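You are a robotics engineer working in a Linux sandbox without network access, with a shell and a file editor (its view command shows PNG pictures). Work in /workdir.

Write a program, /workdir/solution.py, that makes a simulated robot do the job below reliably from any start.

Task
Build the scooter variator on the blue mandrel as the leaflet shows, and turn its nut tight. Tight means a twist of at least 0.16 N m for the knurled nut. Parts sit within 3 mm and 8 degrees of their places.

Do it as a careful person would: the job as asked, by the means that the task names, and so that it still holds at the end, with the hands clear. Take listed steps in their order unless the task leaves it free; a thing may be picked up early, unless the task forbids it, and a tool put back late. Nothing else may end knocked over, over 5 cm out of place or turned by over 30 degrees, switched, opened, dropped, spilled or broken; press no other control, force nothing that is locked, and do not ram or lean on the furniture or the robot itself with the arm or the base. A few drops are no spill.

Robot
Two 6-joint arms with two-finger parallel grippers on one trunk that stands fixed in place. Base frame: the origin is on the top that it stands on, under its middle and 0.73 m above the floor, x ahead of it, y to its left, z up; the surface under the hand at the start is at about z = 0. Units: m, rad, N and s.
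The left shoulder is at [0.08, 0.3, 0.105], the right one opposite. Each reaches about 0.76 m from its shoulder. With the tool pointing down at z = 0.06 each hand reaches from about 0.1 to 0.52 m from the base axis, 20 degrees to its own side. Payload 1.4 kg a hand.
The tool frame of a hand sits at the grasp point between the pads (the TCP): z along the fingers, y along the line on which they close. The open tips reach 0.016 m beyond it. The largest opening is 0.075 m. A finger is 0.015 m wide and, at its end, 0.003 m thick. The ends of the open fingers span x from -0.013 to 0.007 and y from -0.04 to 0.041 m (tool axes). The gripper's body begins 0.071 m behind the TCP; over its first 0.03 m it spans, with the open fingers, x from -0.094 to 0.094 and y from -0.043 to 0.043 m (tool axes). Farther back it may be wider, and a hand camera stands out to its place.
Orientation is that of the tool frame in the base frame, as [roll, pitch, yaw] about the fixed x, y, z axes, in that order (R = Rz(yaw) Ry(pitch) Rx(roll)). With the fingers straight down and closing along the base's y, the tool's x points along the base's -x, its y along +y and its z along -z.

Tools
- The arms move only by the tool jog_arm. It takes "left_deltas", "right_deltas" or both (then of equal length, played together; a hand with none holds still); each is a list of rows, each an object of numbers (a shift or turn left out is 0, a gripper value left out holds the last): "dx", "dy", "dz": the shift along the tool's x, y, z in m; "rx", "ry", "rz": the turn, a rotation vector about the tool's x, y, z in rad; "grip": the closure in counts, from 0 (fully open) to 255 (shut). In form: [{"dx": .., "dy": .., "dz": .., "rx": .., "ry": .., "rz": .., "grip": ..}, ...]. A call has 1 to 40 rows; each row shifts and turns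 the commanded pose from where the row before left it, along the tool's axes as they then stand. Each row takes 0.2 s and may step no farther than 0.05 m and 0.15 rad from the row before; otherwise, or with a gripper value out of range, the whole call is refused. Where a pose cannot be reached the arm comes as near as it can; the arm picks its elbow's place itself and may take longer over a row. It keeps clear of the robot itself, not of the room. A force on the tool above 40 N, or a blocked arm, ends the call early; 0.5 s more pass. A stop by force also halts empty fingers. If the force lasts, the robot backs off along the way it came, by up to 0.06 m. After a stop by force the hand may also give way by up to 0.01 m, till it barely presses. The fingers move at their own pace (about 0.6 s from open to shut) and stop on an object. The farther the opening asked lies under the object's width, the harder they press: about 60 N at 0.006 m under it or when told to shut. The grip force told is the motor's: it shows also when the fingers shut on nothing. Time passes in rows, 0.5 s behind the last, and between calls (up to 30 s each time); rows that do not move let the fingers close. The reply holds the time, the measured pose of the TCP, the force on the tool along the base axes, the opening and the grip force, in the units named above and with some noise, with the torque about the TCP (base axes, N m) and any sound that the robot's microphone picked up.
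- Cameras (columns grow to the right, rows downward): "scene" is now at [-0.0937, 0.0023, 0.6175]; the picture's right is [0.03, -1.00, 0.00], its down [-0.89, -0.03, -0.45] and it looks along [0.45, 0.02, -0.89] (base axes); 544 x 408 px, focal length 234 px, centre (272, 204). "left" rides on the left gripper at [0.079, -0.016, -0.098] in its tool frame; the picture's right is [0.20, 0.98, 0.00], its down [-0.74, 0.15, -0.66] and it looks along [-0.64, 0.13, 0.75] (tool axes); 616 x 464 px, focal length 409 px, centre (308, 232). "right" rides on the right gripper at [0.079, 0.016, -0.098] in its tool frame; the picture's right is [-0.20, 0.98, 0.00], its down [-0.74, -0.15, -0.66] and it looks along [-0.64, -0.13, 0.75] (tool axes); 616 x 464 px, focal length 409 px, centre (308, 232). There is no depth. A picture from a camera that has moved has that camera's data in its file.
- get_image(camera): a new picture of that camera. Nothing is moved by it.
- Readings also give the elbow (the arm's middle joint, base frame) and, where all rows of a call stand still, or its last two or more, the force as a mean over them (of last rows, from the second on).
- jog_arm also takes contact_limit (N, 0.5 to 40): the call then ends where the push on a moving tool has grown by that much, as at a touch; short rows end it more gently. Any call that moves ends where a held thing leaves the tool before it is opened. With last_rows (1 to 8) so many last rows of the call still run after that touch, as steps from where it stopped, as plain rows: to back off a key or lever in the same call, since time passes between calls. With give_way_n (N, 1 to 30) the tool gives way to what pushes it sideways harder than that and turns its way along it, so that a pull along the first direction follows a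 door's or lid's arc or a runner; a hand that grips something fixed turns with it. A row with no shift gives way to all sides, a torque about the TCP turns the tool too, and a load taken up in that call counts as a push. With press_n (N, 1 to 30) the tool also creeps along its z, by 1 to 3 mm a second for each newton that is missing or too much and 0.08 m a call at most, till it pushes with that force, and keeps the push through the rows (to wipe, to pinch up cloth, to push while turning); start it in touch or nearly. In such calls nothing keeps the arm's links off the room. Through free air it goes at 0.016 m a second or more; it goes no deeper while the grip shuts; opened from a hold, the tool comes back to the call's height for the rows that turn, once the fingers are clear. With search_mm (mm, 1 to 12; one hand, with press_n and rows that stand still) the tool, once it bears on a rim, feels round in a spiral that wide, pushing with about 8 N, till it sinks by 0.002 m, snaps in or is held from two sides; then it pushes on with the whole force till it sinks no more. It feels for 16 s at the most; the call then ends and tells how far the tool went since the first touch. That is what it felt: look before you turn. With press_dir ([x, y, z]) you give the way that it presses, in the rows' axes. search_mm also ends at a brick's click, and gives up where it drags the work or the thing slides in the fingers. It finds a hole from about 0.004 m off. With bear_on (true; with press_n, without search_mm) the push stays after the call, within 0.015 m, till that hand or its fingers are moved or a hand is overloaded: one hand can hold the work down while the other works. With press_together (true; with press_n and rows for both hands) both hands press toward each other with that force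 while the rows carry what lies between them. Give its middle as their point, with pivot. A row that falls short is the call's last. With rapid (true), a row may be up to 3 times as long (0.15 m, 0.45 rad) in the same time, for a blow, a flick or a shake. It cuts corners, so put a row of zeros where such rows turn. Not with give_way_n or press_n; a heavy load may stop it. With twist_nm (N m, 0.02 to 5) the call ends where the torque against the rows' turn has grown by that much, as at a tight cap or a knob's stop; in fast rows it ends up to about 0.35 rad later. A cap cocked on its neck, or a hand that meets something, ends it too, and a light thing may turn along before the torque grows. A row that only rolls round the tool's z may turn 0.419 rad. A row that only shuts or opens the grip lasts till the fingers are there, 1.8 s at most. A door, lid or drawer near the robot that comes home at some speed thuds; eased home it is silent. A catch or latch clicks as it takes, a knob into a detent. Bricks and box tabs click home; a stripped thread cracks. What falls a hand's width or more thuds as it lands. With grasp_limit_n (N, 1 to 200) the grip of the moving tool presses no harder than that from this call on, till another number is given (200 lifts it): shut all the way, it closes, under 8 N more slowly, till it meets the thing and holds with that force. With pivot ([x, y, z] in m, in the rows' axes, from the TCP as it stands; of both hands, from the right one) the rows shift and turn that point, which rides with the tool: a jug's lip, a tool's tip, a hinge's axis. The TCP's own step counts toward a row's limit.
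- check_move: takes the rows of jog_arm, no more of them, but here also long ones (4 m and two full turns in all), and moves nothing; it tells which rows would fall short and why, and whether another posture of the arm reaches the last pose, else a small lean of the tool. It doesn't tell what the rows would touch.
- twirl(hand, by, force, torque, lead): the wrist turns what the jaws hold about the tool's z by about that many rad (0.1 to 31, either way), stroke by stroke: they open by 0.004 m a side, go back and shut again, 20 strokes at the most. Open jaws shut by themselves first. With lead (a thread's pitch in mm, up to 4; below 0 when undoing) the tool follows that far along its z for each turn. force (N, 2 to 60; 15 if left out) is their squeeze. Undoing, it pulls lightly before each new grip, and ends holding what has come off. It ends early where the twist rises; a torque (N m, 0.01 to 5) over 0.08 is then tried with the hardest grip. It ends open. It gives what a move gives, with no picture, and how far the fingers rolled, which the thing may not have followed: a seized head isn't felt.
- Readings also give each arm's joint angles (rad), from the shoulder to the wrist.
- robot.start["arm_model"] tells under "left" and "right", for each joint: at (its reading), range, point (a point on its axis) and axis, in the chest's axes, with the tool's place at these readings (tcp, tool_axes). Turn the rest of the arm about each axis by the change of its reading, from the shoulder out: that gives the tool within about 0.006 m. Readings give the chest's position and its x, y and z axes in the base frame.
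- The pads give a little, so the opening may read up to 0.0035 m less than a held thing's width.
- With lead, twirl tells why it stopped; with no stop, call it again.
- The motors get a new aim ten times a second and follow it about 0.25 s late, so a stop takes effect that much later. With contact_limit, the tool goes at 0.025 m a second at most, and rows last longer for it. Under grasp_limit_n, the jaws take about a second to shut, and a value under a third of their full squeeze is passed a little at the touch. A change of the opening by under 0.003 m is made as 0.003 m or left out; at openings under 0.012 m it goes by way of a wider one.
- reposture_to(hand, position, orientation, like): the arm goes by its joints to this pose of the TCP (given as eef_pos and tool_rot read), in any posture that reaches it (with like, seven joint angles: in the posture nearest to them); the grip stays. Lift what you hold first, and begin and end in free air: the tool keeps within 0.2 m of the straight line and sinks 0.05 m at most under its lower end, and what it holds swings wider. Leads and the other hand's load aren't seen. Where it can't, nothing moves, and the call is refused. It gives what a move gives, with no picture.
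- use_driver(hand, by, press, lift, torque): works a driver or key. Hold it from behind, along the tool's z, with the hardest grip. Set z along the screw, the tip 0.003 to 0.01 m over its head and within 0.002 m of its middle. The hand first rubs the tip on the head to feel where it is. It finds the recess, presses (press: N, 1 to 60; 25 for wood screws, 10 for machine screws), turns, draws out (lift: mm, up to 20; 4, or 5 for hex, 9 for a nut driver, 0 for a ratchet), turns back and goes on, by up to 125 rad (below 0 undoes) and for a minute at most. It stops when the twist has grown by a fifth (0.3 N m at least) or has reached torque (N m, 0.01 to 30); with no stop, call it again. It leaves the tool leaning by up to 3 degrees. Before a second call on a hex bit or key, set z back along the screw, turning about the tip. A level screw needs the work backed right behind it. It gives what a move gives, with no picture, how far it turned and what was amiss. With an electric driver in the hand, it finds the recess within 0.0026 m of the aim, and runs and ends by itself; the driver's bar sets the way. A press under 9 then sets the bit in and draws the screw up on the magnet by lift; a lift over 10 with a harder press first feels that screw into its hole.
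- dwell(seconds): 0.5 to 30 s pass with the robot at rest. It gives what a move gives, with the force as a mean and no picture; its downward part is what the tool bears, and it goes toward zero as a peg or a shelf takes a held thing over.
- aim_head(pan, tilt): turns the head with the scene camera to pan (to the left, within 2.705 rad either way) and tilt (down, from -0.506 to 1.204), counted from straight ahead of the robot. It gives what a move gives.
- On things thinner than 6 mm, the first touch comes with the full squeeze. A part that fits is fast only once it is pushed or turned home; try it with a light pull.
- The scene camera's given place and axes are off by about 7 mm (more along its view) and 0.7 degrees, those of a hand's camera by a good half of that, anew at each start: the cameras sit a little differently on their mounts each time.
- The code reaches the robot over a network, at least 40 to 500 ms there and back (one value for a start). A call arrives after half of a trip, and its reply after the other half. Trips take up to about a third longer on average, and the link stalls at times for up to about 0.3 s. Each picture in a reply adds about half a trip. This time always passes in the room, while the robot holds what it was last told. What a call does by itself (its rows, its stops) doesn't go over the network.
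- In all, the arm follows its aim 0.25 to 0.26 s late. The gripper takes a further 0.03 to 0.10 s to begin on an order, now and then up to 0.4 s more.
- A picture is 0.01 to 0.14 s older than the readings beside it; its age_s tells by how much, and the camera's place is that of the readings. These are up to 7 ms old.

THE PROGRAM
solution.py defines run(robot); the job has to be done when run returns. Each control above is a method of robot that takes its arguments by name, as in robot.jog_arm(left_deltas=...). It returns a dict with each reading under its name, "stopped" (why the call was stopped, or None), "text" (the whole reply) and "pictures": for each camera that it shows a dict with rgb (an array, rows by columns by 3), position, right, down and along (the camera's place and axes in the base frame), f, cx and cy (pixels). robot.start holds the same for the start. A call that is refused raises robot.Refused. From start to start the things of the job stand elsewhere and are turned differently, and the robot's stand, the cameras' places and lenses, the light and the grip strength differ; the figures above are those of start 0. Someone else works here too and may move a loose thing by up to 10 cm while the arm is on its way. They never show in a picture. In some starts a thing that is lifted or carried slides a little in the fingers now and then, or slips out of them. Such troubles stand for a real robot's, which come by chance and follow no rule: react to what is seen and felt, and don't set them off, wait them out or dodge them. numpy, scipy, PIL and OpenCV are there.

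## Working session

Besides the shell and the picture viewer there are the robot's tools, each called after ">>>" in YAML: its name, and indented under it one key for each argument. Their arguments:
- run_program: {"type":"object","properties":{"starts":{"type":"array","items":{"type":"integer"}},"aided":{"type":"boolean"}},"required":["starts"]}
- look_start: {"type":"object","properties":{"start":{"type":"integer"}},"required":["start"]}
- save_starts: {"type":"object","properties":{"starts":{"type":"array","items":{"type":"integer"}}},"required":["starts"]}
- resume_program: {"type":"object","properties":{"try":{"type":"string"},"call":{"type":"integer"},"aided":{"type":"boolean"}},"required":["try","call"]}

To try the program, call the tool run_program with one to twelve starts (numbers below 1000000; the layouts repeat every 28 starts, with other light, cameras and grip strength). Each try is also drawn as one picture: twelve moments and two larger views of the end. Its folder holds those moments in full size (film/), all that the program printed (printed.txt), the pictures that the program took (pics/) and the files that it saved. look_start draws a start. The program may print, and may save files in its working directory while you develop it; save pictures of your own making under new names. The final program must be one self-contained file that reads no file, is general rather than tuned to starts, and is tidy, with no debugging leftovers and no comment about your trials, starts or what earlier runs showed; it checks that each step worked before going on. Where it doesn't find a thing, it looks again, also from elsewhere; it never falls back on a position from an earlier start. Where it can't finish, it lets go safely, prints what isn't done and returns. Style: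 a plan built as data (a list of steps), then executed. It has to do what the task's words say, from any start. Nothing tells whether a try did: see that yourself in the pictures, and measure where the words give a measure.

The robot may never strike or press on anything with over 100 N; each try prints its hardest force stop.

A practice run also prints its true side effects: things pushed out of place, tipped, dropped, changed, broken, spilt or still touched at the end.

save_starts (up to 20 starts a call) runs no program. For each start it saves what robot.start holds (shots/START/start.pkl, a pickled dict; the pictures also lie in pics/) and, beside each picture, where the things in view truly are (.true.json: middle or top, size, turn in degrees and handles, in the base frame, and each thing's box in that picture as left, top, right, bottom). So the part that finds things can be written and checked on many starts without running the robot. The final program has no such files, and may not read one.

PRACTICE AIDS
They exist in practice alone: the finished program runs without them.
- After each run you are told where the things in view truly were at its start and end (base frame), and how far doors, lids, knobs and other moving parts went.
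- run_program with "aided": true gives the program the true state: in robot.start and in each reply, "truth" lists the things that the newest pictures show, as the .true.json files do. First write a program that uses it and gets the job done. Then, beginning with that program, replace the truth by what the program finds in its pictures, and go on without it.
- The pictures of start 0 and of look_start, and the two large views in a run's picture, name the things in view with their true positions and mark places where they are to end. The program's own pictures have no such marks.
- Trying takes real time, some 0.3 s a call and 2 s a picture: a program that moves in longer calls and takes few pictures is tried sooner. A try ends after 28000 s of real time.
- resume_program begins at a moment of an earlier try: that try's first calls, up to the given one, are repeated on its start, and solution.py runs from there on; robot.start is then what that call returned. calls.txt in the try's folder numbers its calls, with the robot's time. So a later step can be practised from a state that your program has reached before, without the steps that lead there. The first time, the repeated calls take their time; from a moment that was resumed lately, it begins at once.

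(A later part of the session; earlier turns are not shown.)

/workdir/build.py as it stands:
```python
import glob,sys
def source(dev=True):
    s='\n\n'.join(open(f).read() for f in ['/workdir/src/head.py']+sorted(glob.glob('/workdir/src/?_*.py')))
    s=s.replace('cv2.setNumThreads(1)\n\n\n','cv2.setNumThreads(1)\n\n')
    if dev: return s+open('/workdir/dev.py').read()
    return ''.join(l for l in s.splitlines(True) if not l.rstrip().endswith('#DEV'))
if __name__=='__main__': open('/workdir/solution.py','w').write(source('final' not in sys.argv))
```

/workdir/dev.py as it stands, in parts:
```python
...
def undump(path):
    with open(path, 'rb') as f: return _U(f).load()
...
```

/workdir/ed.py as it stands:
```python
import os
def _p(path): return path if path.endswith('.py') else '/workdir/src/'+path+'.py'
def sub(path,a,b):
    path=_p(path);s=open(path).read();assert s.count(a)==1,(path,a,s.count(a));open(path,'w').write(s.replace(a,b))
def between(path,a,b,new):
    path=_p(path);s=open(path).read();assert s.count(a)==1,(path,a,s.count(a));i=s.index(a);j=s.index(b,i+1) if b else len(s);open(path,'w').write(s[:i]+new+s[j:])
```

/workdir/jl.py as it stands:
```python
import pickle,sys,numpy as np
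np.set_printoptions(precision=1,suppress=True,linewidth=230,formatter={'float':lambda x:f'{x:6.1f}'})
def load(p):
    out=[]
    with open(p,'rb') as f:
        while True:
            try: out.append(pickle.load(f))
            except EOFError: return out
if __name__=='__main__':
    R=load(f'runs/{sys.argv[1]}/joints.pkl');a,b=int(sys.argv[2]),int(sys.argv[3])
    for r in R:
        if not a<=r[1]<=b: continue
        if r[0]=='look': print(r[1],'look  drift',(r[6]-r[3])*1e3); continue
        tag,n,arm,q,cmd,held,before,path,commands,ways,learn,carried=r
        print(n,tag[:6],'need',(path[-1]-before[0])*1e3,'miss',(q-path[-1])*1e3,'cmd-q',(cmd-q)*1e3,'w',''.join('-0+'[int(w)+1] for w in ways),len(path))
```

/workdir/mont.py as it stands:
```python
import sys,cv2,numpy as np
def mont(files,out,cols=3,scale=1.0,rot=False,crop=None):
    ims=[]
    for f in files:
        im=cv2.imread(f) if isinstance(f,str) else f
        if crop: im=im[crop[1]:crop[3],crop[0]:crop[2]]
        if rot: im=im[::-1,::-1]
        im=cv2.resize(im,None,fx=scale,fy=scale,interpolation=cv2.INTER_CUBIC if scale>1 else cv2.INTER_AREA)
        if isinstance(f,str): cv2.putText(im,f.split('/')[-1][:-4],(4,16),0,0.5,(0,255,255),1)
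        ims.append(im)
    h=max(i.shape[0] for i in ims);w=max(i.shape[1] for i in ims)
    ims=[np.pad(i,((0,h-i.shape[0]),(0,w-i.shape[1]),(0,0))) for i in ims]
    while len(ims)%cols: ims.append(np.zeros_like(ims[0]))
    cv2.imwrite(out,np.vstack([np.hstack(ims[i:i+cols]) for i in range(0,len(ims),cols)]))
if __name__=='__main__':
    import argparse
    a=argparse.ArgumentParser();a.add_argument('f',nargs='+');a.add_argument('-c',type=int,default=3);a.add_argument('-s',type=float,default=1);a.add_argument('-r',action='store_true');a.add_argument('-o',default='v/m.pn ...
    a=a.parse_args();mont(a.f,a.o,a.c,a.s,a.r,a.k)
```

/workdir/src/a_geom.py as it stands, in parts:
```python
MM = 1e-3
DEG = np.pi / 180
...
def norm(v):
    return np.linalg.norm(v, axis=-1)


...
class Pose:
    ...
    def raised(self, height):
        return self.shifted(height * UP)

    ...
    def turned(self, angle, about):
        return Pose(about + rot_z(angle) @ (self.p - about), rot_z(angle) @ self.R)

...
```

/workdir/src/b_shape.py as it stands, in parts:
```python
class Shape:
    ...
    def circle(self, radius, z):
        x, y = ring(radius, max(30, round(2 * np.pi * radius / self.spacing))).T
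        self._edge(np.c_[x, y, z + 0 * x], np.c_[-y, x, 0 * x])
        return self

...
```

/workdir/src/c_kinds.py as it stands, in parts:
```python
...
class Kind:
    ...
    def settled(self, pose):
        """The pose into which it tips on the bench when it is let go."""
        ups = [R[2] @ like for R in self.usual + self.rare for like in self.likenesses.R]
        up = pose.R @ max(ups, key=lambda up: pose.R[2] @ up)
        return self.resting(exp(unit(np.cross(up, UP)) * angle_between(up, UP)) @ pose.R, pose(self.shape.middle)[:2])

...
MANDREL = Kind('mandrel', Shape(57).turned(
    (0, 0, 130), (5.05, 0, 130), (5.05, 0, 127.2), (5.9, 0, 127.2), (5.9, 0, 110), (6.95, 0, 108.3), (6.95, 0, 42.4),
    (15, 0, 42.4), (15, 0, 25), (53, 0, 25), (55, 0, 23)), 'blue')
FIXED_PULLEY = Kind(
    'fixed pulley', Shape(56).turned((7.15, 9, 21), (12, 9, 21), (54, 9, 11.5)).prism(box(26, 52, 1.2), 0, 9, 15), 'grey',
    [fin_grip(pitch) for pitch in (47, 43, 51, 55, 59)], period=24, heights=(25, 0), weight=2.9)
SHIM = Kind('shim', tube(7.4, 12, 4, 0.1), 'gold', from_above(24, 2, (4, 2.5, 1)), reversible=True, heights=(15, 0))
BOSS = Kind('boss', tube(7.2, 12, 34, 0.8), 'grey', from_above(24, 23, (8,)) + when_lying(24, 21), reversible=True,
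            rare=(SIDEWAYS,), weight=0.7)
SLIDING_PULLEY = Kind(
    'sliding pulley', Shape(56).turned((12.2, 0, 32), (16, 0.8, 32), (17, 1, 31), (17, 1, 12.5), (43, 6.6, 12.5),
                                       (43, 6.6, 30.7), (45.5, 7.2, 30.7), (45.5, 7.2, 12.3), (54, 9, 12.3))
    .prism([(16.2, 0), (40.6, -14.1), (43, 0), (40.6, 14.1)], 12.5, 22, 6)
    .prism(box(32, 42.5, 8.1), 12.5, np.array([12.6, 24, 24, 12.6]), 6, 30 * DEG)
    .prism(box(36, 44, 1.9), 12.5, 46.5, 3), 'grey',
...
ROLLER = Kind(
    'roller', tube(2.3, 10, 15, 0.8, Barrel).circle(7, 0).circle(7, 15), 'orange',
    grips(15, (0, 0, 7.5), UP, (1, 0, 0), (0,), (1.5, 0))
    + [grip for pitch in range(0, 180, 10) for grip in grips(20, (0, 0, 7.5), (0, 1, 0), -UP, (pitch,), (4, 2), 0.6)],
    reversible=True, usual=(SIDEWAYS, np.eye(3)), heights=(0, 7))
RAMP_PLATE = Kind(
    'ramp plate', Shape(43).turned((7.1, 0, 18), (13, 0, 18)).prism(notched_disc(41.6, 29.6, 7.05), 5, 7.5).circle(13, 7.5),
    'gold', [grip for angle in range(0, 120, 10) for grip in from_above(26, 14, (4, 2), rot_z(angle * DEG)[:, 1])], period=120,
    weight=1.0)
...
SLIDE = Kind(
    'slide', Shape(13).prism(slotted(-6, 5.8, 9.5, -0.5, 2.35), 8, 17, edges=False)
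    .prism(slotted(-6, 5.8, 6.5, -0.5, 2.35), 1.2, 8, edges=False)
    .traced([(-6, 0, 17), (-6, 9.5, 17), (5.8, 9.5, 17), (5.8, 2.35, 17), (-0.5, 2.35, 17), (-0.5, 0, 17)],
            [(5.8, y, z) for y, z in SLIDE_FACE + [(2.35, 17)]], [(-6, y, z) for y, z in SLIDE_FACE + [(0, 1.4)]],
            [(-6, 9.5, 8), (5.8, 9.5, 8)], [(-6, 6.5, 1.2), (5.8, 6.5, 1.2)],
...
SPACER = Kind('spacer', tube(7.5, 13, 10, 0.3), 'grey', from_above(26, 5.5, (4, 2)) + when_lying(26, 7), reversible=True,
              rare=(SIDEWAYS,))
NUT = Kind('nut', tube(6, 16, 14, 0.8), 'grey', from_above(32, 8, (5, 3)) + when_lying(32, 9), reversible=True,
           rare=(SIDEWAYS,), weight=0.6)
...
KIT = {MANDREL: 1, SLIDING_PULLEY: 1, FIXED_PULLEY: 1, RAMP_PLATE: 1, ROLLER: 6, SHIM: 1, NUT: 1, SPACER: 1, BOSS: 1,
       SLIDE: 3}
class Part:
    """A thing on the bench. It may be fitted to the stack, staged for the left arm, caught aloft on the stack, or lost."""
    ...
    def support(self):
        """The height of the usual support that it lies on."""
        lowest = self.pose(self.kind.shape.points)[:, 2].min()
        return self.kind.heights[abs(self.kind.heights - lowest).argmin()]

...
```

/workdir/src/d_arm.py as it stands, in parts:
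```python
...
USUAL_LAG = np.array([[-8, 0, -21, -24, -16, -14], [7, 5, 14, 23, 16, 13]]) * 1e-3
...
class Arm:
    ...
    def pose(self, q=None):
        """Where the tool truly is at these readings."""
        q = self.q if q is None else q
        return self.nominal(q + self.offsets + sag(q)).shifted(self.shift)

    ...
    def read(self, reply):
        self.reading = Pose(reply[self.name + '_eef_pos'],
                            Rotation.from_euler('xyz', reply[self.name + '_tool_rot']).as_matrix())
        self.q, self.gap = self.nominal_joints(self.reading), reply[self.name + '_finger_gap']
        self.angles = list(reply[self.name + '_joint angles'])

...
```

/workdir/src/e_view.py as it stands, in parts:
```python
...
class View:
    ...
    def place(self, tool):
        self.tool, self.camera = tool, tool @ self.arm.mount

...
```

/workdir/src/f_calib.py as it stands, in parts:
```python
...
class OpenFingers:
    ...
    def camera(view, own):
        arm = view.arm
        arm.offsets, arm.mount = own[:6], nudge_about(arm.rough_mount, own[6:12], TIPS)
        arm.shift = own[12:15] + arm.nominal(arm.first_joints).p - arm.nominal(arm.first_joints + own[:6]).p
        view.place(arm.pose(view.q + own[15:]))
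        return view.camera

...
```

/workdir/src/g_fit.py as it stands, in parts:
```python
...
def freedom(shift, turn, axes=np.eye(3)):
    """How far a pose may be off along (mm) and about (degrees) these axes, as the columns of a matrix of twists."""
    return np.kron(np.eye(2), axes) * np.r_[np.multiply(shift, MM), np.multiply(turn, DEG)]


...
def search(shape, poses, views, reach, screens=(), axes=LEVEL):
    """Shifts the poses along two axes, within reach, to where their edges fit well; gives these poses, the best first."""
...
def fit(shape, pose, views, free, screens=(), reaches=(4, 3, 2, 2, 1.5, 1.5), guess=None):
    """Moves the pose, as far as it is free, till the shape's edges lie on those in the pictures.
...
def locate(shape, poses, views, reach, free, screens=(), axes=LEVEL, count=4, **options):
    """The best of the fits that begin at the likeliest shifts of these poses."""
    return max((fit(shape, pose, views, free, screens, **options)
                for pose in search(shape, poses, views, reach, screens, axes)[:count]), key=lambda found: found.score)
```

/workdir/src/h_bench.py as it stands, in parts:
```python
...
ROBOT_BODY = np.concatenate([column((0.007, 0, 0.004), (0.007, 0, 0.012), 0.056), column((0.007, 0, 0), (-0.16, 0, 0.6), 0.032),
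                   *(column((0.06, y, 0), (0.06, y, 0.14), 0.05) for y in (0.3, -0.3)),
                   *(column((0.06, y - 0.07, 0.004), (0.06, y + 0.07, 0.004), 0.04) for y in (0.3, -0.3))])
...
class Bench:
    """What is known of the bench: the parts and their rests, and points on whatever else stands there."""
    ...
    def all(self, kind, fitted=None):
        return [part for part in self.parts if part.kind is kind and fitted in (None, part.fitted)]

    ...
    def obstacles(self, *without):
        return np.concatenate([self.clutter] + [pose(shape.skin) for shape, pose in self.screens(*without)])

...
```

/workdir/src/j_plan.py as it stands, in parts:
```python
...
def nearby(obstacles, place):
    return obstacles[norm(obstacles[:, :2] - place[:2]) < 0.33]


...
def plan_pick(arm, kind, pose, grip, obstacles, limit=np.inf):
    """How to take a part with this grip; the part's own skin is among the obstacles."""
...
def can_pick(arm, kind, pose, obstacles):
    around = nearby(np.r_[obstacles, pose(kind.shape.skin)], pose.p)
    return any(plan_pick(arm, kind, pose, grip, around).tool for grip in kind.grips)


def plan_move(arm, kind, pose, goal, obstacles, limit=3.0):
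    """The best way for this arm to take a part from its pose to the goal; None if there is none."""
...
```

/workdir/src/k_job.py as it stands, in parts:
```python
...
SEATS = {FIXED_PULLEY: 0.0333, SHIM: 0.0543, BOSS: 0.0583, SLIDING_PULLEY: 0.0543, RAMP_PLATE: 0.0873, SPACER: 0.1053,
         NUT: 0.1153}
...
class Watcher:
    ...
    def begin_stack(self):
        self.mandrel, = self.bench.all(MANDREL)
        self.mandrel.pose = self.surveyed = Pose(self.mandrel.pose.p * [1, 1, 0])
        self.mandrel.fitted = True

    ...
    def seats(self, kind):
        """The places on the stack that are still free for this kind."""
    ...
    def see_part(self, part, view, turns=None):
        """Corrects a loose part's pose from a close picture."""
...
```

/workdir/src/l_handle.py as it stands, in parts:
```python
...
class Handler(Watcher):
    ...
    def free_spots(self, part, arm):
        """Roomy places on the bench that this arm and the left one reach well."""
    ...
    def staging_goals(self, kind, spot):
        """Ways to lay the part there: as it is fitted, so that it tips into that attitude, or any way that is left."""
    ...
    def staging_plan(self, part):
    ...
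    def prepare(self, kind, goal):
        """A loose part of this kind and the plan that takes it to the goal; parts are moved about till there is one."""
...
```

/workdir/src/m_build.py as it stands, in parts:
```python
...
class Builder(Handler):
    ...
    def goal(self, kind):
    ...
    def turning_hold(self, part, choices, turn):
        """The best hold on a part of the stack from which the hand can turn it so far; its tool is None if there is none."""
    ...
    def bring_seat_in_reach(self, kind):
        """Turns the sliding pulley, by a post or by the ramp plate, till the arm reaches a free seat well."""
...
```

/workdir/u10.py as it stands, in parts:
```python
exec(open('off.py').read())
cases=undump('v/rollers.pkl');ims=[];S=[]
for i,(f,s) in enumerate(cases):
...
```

View /workdir/v/m.png

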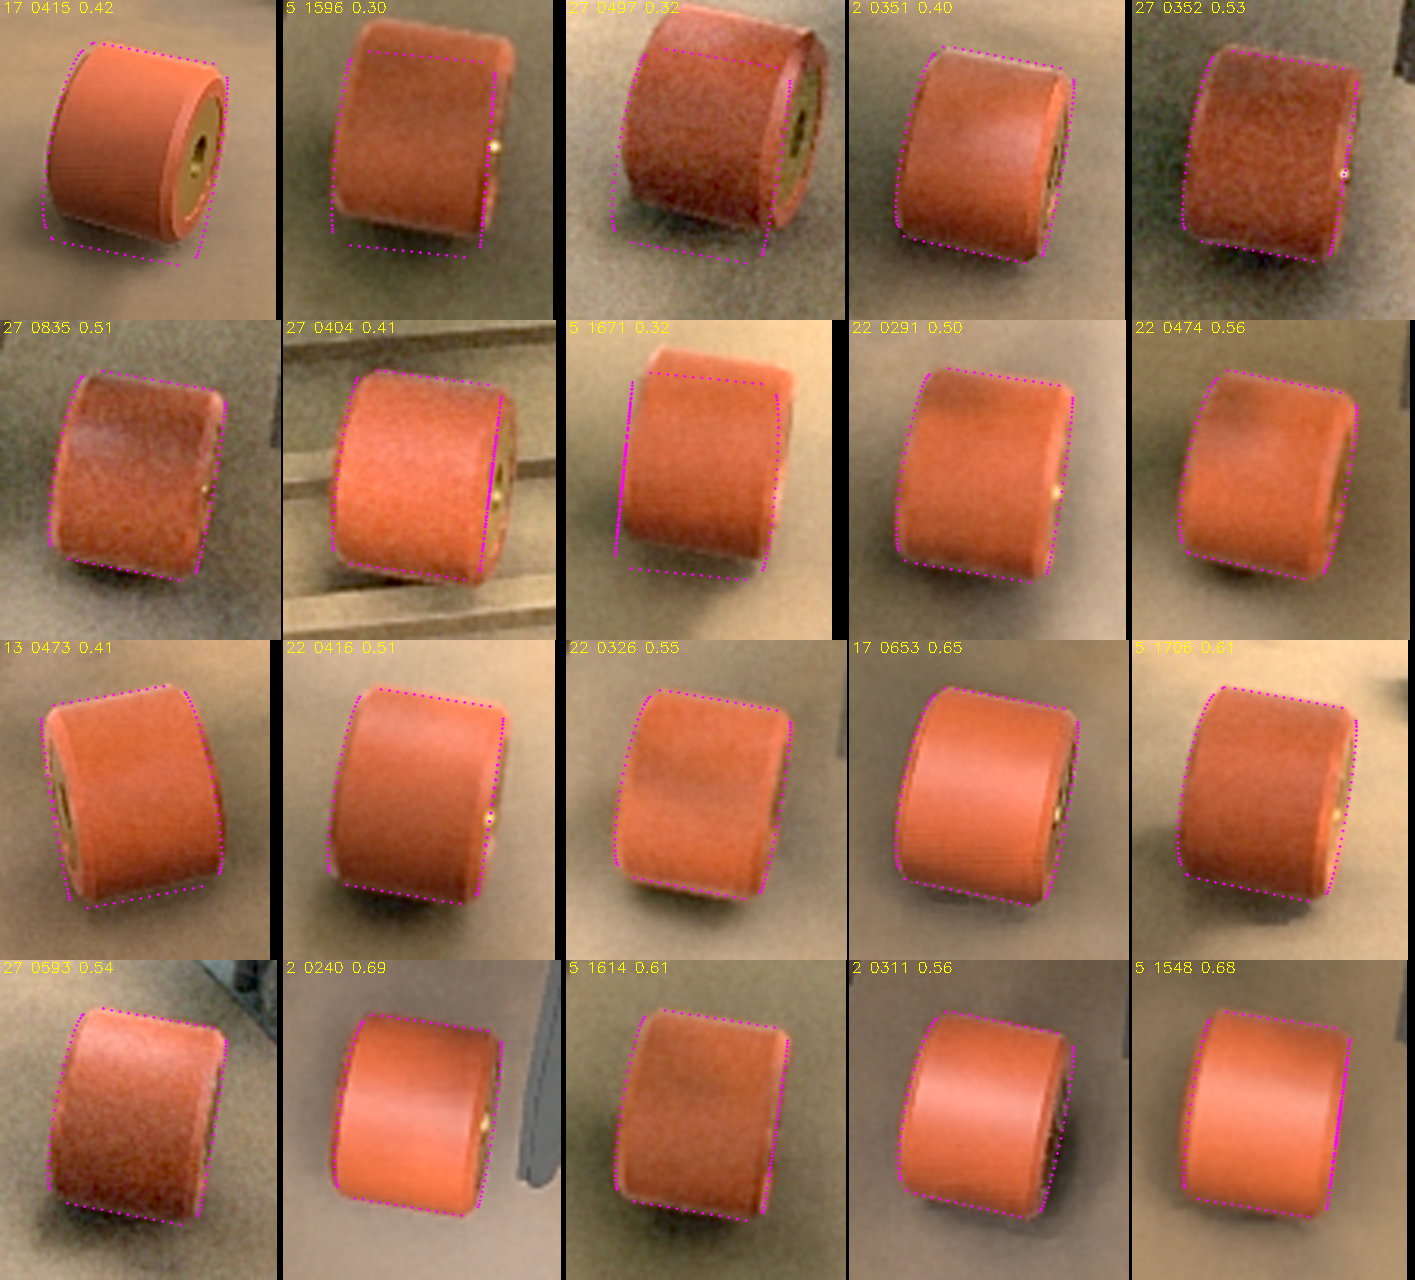

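```bash
cd /workdir; cat > u11.py <<'E'
exec(open('off.py').read())
np.set_printoptions(precision=1,suppress=True)
cases=undump('v/rollers.pkl')
for i in (0,1,2,3,6,7,10,21,54):
    f=cases[i][0];v,part,pose,before=undump(f);m=ROLLER.shape.middle
    level=ROLLER.settled(before).raised(Part(ROLLER,before).support())
    print(f,'before',before(m)*1e3,'support',Part(ROLLER,before).support(),'dist',norm(v.camera.p-before(m)))
    for dz in (0,-.004,.004):
      out=[]
      for p in search(ROLLER.shape,[level.raised(dz).turned(t*DEG,before(m)) for t in (0,-10,10,-20,20)],[v],7*MM)[:6]:
        r=fit(ROLLER.shape,p,[v],freedom((3,3,1.2),(.5,.5,10)));out.append((round(r.score,2),((r.pose(m)-level(m))*1e3).round(1).tolist(),round((r.pose-level)[5]/DEG)))
      print('   ',dz,str(out[:1]+[max(out)]).replace('np.float64',''),[float(o[0]) for o in out])
E
timeout 300 python u11.py; grep -A1 -E "^\[(415|408) " runs/014_start17/notes.txt | cut -c1-140;  grep -A1 -E "^\[(1596|1671) " runs/014_start5/notes.txt | cut -c1-140; grep -A1 -E "^\[(497) " runs/014_start27/notes.txt | cut -c1-140
```

```text
runs/014_start17/ov/0415_part.pkl before [ 417.8 -112.7   16.3] support 0.007 dist 0.14263117133043046
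    0 [((0.42), [-3.4, 3.5, -0.3], 0), ((0.42), [-3.4, 3.5, -0.3], 0)] [0.42, 0.36, 0.35, 0.23, 0.4, 0.34]
    -0.004 [((0.48), [-1.4, -5.4, -4.1], -5), ((0.5), [-1.2, -6.4, -4.5], -6)] [0.48, 0.5, 0.21, 0.32, 0.34, 0.3]
    0.004 [((0.31), [-4.1, 5.9, 4.0], 2), ((0.31), [-4.1, 5.9, 4.0], 2)] [0.31, 0.26, 0.22, 0.3, 0.14, 0.23]
runs/014_start5/ov/1596_part.pkl before [129.4 -95.6  10.1] support 0.0 dist 0.1610431549054101
    0 [((0.29), [-3.2, -6.6, 0.2], -1), ((0.3), [-2.3, -5.9, 0.9], 5)] [0.29, 0.3, 0.28, 0.15, 0.19, 0.13]
    -0.004 [((0.25), [-1.9, -6.1, -3.2], 8), ((0.25), [-1.9, -6.1, -3.2], 8)] [0.25, 0.22, 0.1, 0.15, 0.15, 0.15]
    0.004 [((0.53), [-2.4, -4.3, 6.4], -1), ((0.53), [-2.4, -4.3, 6.4], -1)] [0.53, 0.43, 0.48, 0.23, 0.14, 0.19]
runs/014_start27/ov/0497_part.pkl before [ 126.6 -258.6   11. ] support 0.0 dist 0.14534668294596118
    0 [((0.3), [1.5, -4.7, 0.5], 12), ((0.32), [1.0, -2.9, 0.7], 2)] [0.3, 0.31, 0.32, 0.28, 0.2, 0.21]
    -0.004 [((0.28), [1.2, -7.9, -3.9], 13), ((0.28), [1.2, -7.9, -3.9], 13)] [0.28, 0.18, 0.21, 0.18, 0.13, 0.15]
    0.004 [((0.53), [-0.6, -0.3, 5.7], -10), ((0.53), [-0.6, -0.3, 5.7], -10)] [0.53, 0.29, 0.37, 0.35, 0.42, 0.3]
runs/014_start2/ov/0351_part.pkl before [531.9  39.7   8.3] support 0.0 dist 0.15551300432476334
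    0 [((0.4), [-1.3, -0.5, -0.9], 0), ((0.4), [-1.3, -0.5, -0.9], 0)] [0.4, 0.37, 0.29, 0.27, 0.27, 0.26]
    -0.004 [((0.49), [4.4, -0.9, -4.1], -3), ((0.49), [4.5, -0.9, -4.1], -3)] [0.49, 0.47, 0.38, 0.25, 0.32, 0.49]
    0.004 [((0.3), [-4.8, 0.3, 4.4], 10), ((0.3), [-4.8, 0.3, 4.4], 10)] [0.3, 0.21, 0.28, 0.24, 0.15, 0.14]
runs/014_start27/ov/0404_part.pkl before [ 226.  -117.7   16.7] support 0.007 dist 0.15635409039080844
    0 [((0.41), [0.0, 0.6, -0.3], 3), ((0.41), [0.0, 0.7, -0.1], 4)] [0.41, 0.41, 0.38, 0.27, 0.24, 0.2]
    -0.004 [((0.48), [4.2, -0.2, -4.3], 2), ((0.5), [4.1, -0.1, -4.1], 2)] [0.48, 0.5, 0.33, 0.31, 0.2, 0.29]
    0.004 [((0.43), [-4.2, 0.9, 4.3], 1), ((0.43), [-4.2, 0.9, 4.3], 1)] [0.43, 0.39, 0.42, 0.28, 0.26, 0.23]
runs/014_start5/ov/1671_part.pkl before [ 309.3 -154.7    8.5] support 0.0 dist 0.1553758850668556
    0 [((0.32), [-0.1, -4.2, 0.8], 8), ((0.32), [-0.1, -4.2, 0.8], 8)] [0.32, 0.29, 0.22, 0.17, 0.18, 0.12]
    -0.004 [((0.24), [0.9, -7.1, -3.9], 10), ((0.24), [0.9, -7.1, -3.9], 10)] [0.24, 0.18, 0.12, 0.16, 0.17, 0.19]
    0.004 [((0.48), [-0.9, -5.7, 2.7], -1), ((0.48), [-0.9, -5.7, 2.7], -1)] [0.48, 0.32, 0.36, 0.33, 0.35, 0.17]
runs/014_start13/ov/0473_part.pkl before [ 489.6 -103.1    9.8] support 0.0 dist 0.13710441190609332
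    0 [((0.41), [0.4, 0.4, -0.3], -2), ((0.41), [0.4, 0.4, -0.3], -2)] [0.41, 0.36, 0.33, 0.29, 0.31, 0.2]
    -0.004 [((0.53), [6.2, 1.9, -2.9], 1), ((0.54), [8.6, 1.6, -4.0], -5)] [0.53, 0.54, 0.26, 0.27, 0.53, 0.25]
    0.004 [((0.34), [-5.4, -1.0, 2.2], -4), ((0.35), [-6.1, -1.5, 2.4], -7)] [0.34, 0.35, 0.28, 0.32, 0.27, 0.14]
runs/014_start27/ov/0490_part.pkl before [ 129.9 -251.9    9.8] support 0.0 dist 0.14606469381102855
    0 [((0.36), [-4.2, -8.1, -0.3], 12), ((0.36), [-4.2, -8.1, -0.3], 12)] [0.36, 0.33, 0.23, 0.2, 0.22, 0.16]
    -0.004 [((0.29), [-3.8, -8.0, -4.2], 10), ((0.29), [-3.8, -8.0, -4.2], 10)] [0.29, 0.22, 0.22, 0.22, 0.17, 0.19]
    0.004 [((0.4), [-1.3, 1.0, 3.7], 9), ((0.52), [-4.4, -6.2, 5.1], 1)] [0.4, 0.37, 0.36, 0.37, 0.52, 0.34]
runs/014_start17/ov/0632_part.pkl before [278.  425.7  10. ] support 0.0 dist 0.1678360146956002
    0 [((0.14), [-5.2, -3.4, 0.1], 0), ((0.15), [3.3, -0.1, -0.0], 0)] [0.14, 0.13, 0.09, 0.09, 0.15, 0.11]
    -0.004 [((0.15), [-6.5, -3.6, -4.0], -2), ((0.15), [3.9, 1.1, -4.0], 0)] [0.15, 0.14, 0.12, 0.09, 0.15, 0.1]
    0.004 [((0.14), [-5.8, -4.0, 4.0], 1), ((0.15), [2.4, -1.2, 4.0], 0)] [0.14, 0.14, 0.1, 0.15, 0.12, 0.07]
[408 750] part roller 0.37 233 [ 0.2  6.8  2.  -0.  -0.6 10.2]
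[408 750]    truth [-3.2  7.3  6.3] tilt 0 89.4 yaw 83.0 93.6
[415 762] part roller 0.31 253 [-3.5  3.5  0.4 -0.   0.4 -0.4]
[415 762]    truth [-6.7 10.8  6.7] tilt 0 89.8 yaw 83.0 93.2
[415 762] TROUBLE the roller is not in its place
[431 800] review roller 0.46 [-1.2  0.4 -0.4]
[1596 2536] part roller 0.32 216 [-3.2 -7.2  2.6  0.1  0.1  4.5]
[1596 2536]    truth [-3.8 -6.7  2.8] tilt 0 90.2 yaw -128.0 56.1
[1596 2536] TROUBLE the roller is not in its place
[1608 2554] review slide 0.54 [-0.5 -1.2 -0.7]
--
[1671 2652] part roller 0.4 260 [-0.6 -6.7  3.6 -0.   0.  -0.8]
[1671 2652]    truth [-1.3 -6.5  2.1] tilt 0 90.0 yaw 105.0 104.0
[1675 2657] part roller 0.43 254 [-0.5  0.  -0.   0.  -0.  -0.3]
[497 774] part roller 0.34 260 [ 1.7 -4.9 -0.5  0.1  0.4 11.1]
[497 774]    truth [ -0.7 -14.4   0.5] tilt 0 90.3 yaw 65.0 86.5
[497 774] TROUBLE the roller is not in its place
[576 891] review ramp plate 0.75 [ 0.6 -0.6  0.9]
```

```bash
cd /workdir; cat > e7.py <<'E'
from ed import *
between('k_job','        free = freedom((3, 3, 1.2), (0.5','''        show('part',''','''        free = freedom((3, 3, 2), (0.5, 0.5, 10 * (len(turns) > 1)))
        for reach, rises in ((7 * MM, (0, -4, 4)), (16 * MM, (0, -4, 4, -8, 8))):
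            poses = [level.turned(turn, part.middle).raised(rise * MM) for rise in rises for turn in turns]
            found = locate(shape, poses, [view], reach, free, screens, count=6)
            if found.score > 0.48:
                break
''')
E
python e7.py; cat > u12.py <<'E'
exec(open('off.py').read())
import collections
R=collections.defaultdict(list)
w=object.__new__(Watcher); w.bench=Bench()
def show(tag,view,part,found,screens): global last; last=found
t=time.time()
for f in sorted(glob.glob('runs/014_start*/ov/*_part.pkl'))[::2]:
    v,part,pose,before=undump(f); part.pose=before; sup=part.support(); m=part.kind.shape.middle
    try: w.see_part(part,v); ok=''
    except Trouble: ok='!'
    z=(last.pose(m)-part.kind.settled(before).raised(sup)(m))[2]*1e3
    R[part.kind.name].append(f'{f[14:16].strip("/")}:{last.score*100:.0f}{ok}/{z:+.0f}')
for k,v in R.items(): print(k,' '.join(v))
print(time.time()-t)
E
timeout 550 python u12.py
```

```text
fixed pulley 0:61/-1 0:85/-2 0:82/-0 13:65/-0 17:59/-2 2:78/+0 22:59/-2 27:68/-2 5:62/-2 5:70/-3 9:64/+1
boss 0:24!/-7 22:59/-1 22:61/-1 27:44/+0 9:58/-0
shim 13:67/+1 17:75/-0 2:58/+1 22:66/+1 27:72/+1 5:69/+1
sliding pulley 13:5!/-4 17:63/+2 2:59/+3 22:55/-0 27:57/+0 27:60/+0 5:57/+1
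roller 13:54/-1 13:67/-3 13:71/-4 13:55/-1 13:58/+2 13:77/-3 13:53/-3 13:46/-3 13:55/+1 13:61/-3 17:63/-1 17:64/-3 17:62/+0 17:63/+1 17:63/-6 17:63/+2 17:64/+0 17:55/-1 17:59/+3 17:64/+4 17:49/+3 17:61/+4 17:61/+5 17:65/-0 17:56/+2 17:65/+4 2:59/-1 2:57/-3 2:49/-4 22:54/-2 22:56/+2 22:55/+5 22:55/+3 22:59/-3 22:64/+3 27:54/+0 27:49/-4 27:55/-1 27:43/+7 27:55/-1 27:74/-3 27:61/+5 27:55/-1 27:58/+3 27:57/-3 27:63/+5 5:66/+1 5:60/+1 5:66/+0 5:55/+2 5:61/-0
ramp plate 13:76/-2 17:77/-1 2:79/-2 22:69/+1 27:68/+2 27:66/+1 27:68/+1 5:72/+1
slide 13:69/+5 13:71/+5 13:71/+5 17:68/-2 17:70/-2 17:69/-2 17:71/-3 17:72/-1 2:75/+5 2:71/+4 2:66/+4 2:2!/+8 2:68/+2 2:65/+2 22:68/-0 22:67/+0 22:70/-0 22:69/+0 22:68/+0 22:68/-1 5:63/+7 5:68/+6 5:62/+6
9.339962005615234
```

```bash
cd /workdir; grep -l "staging_plan\|plan_move" t*.py g*.py s*.py | tr '\n' ' '; cat t31.py | head -50
```

```text
t11.py t16.py t23.py solution.py exec(open('off.py').read())
from jl import load
np.set_printoptions(precision=1,formatter={'float':lambda x:f'{x:7.1f}'})
arm=undump('cache/2.pkl')[0][0]
rows=[]
for d in glob.glob('runs/013_*'):
    for r in load(d+'/joints.pkl'):
        if r[0] in('settle','travel') and r[2]=='left': rows.append(r)
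def torques(q,at):
    t=arm.nominal(q);p=t(at)
    return np.array([(arm.nominal(q+1e-5*e)(at)-p)[2]/1e-5 for e in np.eye(6)])
AT={'fixed pulley':[-.035,0,.045]}
for held in (False,'fixed pulley','shim','boss','sliding pulley','roller','nut'):
    S=[r for r in rows if r[5]==held]
    print(held,len(S))
    for j in range(6):
        s=[r for r in S if r[9][j]!=0]
        if len(s)<5: continue
        y=np.array([(r[4]-r[3])[j] for r in s]);w=np.array([r[9][j] for r in s])
        g=np.array([torques(r[3],np.array(AT.get(held,[0,0,.01 if held else -.1])))[j] for r in s])
        A=np.c_[w,g] if j else np.c_[w,1+0*w];x=np.linalg.lstsq(A,y,rcond=None)[0]
        print('   J',j+1,len(s),'up',np.array([y[w>0].mean(),y[w>0].std()])*1e3,'down',np.array([y[w<0].mean(),y[w<0].std()])*1e3,'fit',x*1e3,'res',round((A@x-y).std()*1e3,1),'g',np.array([g.mean(),g.std()])*1e3)
```

```bash
cd /workdir; cat > pl.py <<'E'
"offline planning check: python pl.py K..."
exec(open('off.py').read())
def job_for(k):
    j=object.__new__(Builder); arms,j.bench,j.middle=undump(f'cache/{k}.pkl'); j.arms=j.left,j.right=arms
    for a in arms: a.mishaps=[];a.held=None;a.lag=USUAL_LAG
    for p in j.bench.parts: p.staged=False
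    j.begin_stack(); return j
if __name__=='__main__':
  for k in map(int,sys.argv[1:]):
    j=job_for(k); out=[]; t=time.time()
    for kind in [FIXED_PULLEY,SHIM,BOSS,SLIDING_PULLEY]+[ROLLER]*6+[RAMP_PLATE]+[SLIDE]*3+[SPACER,NUT]:
        tag=''
        if kind not in SEATS:
            def fake(part,choices,turn,along):
                global tag
                if not j.turning_hold(part,choices,turn).tool: tag+='t!'; return False
                for o in along: o.pose=j.turned(o.pose,turn)
                tag+='t'; return True
            j.turn=fake; j.bring_seat_in_reach(kind)
        def stage(part):
            global tag
            f=part.kind is not FIXED_PULLEY and j.staging_plan(part)
            if not f: tag+='x'; return False
            tag+='s'+f[0].name[0]+('' if part.kind is kind else '('+part.kind.name+')'); part.pose=part.kind.settled(f[1].place.part); part.staged=True; return True
        j.stage=stage
        try:
            part,plan=j.prepare(kind,j.goal(kind)); part.pose=plan.place.part; out.append(f'{kind.name[:5]} {tag}{plan.cost:.1f}'+(f'^{plan.place.spare*1e3:.0f}' if plan.place.spare else ''))
        except Trouble as e:
            part=j.bench.all(kind,False)[0]; part.pose=j.seats(kind)[0]; out.append(f'{kind.name[:5]} {tag} NONE')
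        part.fitted=True
    print(k,round(time.time()-t),' | '.join(out),flush=True)
E
(timeout 570 python pl.py 0 2 5 9 2>&1 | grep -v '^\[' > a.txt &) ; timeout 570 python pl.py 13 17 22 27 2>&1 > b.txt; sleep 5; cat a.txt b.txt
```

```text
0 24 fixed 0.7 | shim 0.5 | boss 0.2 | slidi 0.3 | rolle 0.9^2 | rolle 0.8^3 | rolle 0.8^3 | rolle 0.8^3 | rolle 0.8^5 | rolle 0.8^5 | ramp  0.4 | slide 0.2 | slide 0.5 | slide xxxxx NONE | space 0.3 | nut sr0.3
2 15 fixed 0.9 | shim 0.5 | boss 0.2 | slidi 0.2 | rolle 0.8^3 | rolle 0.7^3 | rolle 0.8^3 | rolle 0.8^3 | rolle 0.8^3 | rolle 1.1^2 | ramp  0.3 | slide 0.6 | slide 0.4 | slide sl0.8 | space 0.5 | nut 0.5
5 21 fixed 0.7 | shim 0.5^3 | boss 0.2 | slidi 0.4 | rolle 0.8^5 | rolle 0.8^3 | rolle 0.8^3 | rolle 0.8^2 | rolle 1.0^2 | rolle sr1.0^3 | ramp  0.2 | slide 0.4 | slide sr0.7 | slide sr0.7^2 | space 1.2 | nut sl0.4
9 27 fixed 0.9 | shim 0.5^3 | boss 0.2 | slidi 0.3 | rolle 0.7^3 | rolle 0.7^3 | rolle 0.8^3 | rolle 0.8^3 | rolle sl0.8^3 | rolle sl0.9^3 | ramp  0.4 | slide 0.4 | slide 0.4 | slide sl1.7^2 | space 0.4 | nut sl0.4
13 20 fixed 0.8 | shim 0.5 | boss 0.2 | slidi 0.3 | rolle 0.7^3 | rolle 0.7^3 | rolle 0.8^3 | rolle 0.9^5 | rolle 1.0^3 | rolle sr0.8^3 | ramp  0.3 | slide 0.3 | slide 0.6^2 | slide sl0.6 | space 0.6 | nut 0.3
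17 27 fixed 0.8 | shim 0.5 | boss 0.2 | slidi 0.3 | rolle 0.7^3 | rolle 0.7^3 | rolle 0.8^3 | rolle 0.9^3 | rolle sr0.8^3 | rolle sr0.8^3 | ramp  0.2 | slide 1.2^2 | slide xsr0.5 | slide xxxxx NONE | space 0.4 | nut 0.5
22 21 fixed x1.4 | shim 0.5^3 | boss 0.2 | slidi 0.3 | rolle 0.8^3 | rolle 0.8^5 | rolle 1.0^8 | rolle 1.0^3 | rolle 1.1^3 | rolle sr1.1^3 | ramp  0.4 | slide 0.5^2 | slide sl1.8^3 | slide sr0.6^2 | space sr0.7 | nut 0.4
27 18 fixed 1.0 | shim 0.5^3 | boss 0.2 | slidi 0.5 | rolle 0.8^3 | rolle 0.8^5 | rolle sr0.9^8 | rolle sr1.0^8 | rolle t1.3^3 | rolle sr0.9^8 | ramp  0.5 | slide 0.4 | slide t1.1 | slide sr0.7^2 | space 0.6 | nut sr0.5
```

```bash
cd /workdir; cat > u13.py <<'E'
__name__='x'
exec(open('pl.py').read())
np.set_printoptions(precision=0,suppress=True)
ims=[]
for k in (0,17):
    j=job_for(k)
    big=[p for p in j.bench.parts if p.kind in KIT and p.kind not in (SLIDE,SPACER,NUT,MANDREL)]
    for p in j.bench.all(SLIDE):
        ob=j.bench.obstacles(p,*big)
        print(k,p.pose.p*1e3,round(p.pose.yaw/DEG),[ (a.name,round(norm(p.pose.p-a.base)*1e3),can_pick(a,SLIDE,p.pose,ob),can_pick(a,SLIDE,p.pose,ROBOT_BODY)) for a in j.arms])
    im=np.zeros((800,800,3),np.uint8)
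    def px(P): return np.c_[400-(P[:,1]-j.middle+.1)*900,750-P[:,0]*1000].astype(int)
    C=j.bench.clutter
    for u,z in sorted(zip(map(tuple,px(C).tolist()),C[:,2]),key=lambda t:t[1]): cv2.circle(im,u,2,(int(min(255,60+z*1500)),60,60),-1)
    for p in j.bench.parts:
        for u in px(p.pose(p.kind.shape.points)): cv2.circle(im,tuple(u.tolist()),1,(255,255,255) if p.kind is SLIDE else (0,160,255),-1)
    ims.append(im)
mont(ims,'v/m.png',2)
E
timeout 300 python u13.py
```

```text
0 [ 115. -116.    1.] -112 [('left', 420, True, True), ('right', 192, True, True)]
0 [447.  30.   0.] -5 [('left', 472, True, True), ('right', 508, True, True)]
0 [360.   1.   0.] 108 [('left', 424, True, True), ('right', 425, True, True)]
17 [441. 127.   0.] -51 [('left', 418, True, True), ('right', 572, False, True)]
17 [488. 134.  -0.] -131 [('left', 460, True, True), ('right', 610, True, True)]
17 [ 301. -210.    2.] 8 [('left', 564, True, True), ('right', 257, True, True)]
```

```bash
cd /workdir; cat > u13.py <<'E'
__name__='x'
exec(open('pl.py').read())
np.set_printoptions(precision=0,suppress=True)
for k,i in ((0,0),(17,0),(17,1),(17,2)):
    j=job_for(k)
    j.bench.parts=[p for p in j.bench.parts if p.kind not in KIT or p.kind in (SPACER,NUT,MANDREL) or p is j.bench.all(SLIDE)[i]]
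    p,=j.bench.all(SLIDE); ob=j.bench.obstacles(p); around=nearby(np.r_[ob,p.pose(SLIDE.shape.skin)],p.pose.p)
    print(k,p.pose.p*1e3)
    for a in j.arms:
        print('  ',a.name,[(n,round(float(h.cost+g.cost),1)) for n,g in enumerate(SLIDE.grips) if (h:=plan_pick(a,SLIDE,p.pose,g,around)).tool][:40])
        print('     spots',[((s*1e3).round().tolist(),bool(plan_move(a,SLIDE,p.pose,next(j.staging_goals(SLIDE,s)),ob,2.5))) for s in j.free_spots(p,a)])
E
timeout 300 python u13.py
```

```text
0 [ 115. -116.    1.]
   left [(0, 0.0), (1, 0.1), (2, 0.1), (3, 0.2), (4, 0.2), (5, 0.3), (6, 0.1), (7, 0.2), (8, 0.1), (9, 0.2), (32, 0.6), (33, 0.5), (34, 0.5), (35, 0.6), (54, 1.4), (55, 1.5), (56, 1.3), (57, 1.5), (146, 1.4), (147, 1.5), (148, 1.0), (149, 1.2), (150, 1.1), (151, 1.2)]
     spots [([356.0, 260.0], True), ([356.0, 332.0], True), ([392.0, 296.0], True), ([128.0, 104.0], True), ([338.0, 212.0], True)]
   right [(54, 1.1), (55, 1.2), (56, 1.1), (57, 1.2), (58, 1.1), (59, 1.2), (60, 1.3), (61, 1.4), (94, 0.0), (95, 0.1), (96, 0.1), (97, 0.2), (104, 0.1), (105, 0.2), (106, 0.4), (107, 0.5), (112, 0.5), (113, 0.6), (135, 0.6), (144, 1.1), (145, 1.2), (146, 1.1), (147, 1.2), (148, 1.1), (149, 1.2), (150, 1.1), (151, 1.2)]
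     spots [([128.0, 104.0], True), ([116.0, 50.0], True), ([92.0, -94.0], True), ([-76.0, -142.0], True), ([74.0, 110.0], True)]
17 [441. 127.   0.]
   left [(0, 0.0), (1, 0.1), (2, 0.1), (3, 0.2), (6, 0.1), (7, 0.2), (8, 0.2), (9, 0.2), (33, 0.5), (34, 0.5), (35, 0.8), (150, 1.1), (151, 1.2)]
     spots [([278.0, 428.0], True), ([290.0, 344.0], True), ([134.0, 92.0], True), ([314.0, 296.0], True), ([134.0, 38.0], True)]
   right []
     spots [([134.0, 92.0], False), ([140.0, 2.0], False), ([134.0, -52.0], False), ([116.0, -106.0], False), ([110.0, 44.0], False)]
17 [488. 134.  -0.]
   left [(16, 1.1), (17, 1.0), (30, 1.2), (100, 0.5), (101, 0.6), (115, 0.6), (154, 1.2), (155, 1.2)]
     spots [([278.0, 428.0], True), ([290.0, 344.0], True), ([134.0, 92.0], True), ([314.0, 296.0], True), ([134.0, 38.0], True)]
   right [(100, 0.4), (101, 0.5), (115, 0.5)]
     spots [([134.0, 92.0], True), ([140.0, 2.0], True), ([134.0, -52.0], True), ([116.0, -106.0], True), ([110.0, 44.0], True)]
17 [ 301. -210.    2.]
   left [(60, 1.0), (61, 1.2), (63, 1.4)]
     spots [([278.0, 428.0], True), ([290.0, 344.0], True), ([134.0, 92.0], True), ([314.0, 296.0], True), ([134.0, 38.0], True)]
   right [(0, 0.0), (1, 0.1), (6, 0.1), (7, 0.1), (8, 0.1), (9, 0.2), (33, 0.8), (34, 0.5), (35, 0.5), (53, 1.6), (54, 1.5), (55, 1.6), (56, 1.6), (57, 1.7), (58, 1.1), (59, 1.2), (60, 1.4), (61, 1.5), (144, 1.1), (145, 1.2), (146, 1.1), (147, 1.2), (148, 1.1), (149, 1.2), (150, 1.1), (151, 1.2), (152, 1.1), (153, 1.3)]
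     spots [([134.0, 92.0], True), ([140.0, 2.0], True), ([134.0, -52.0], True), ([116.0, -106.0], True), ([110.0, 44.0], True)]
```

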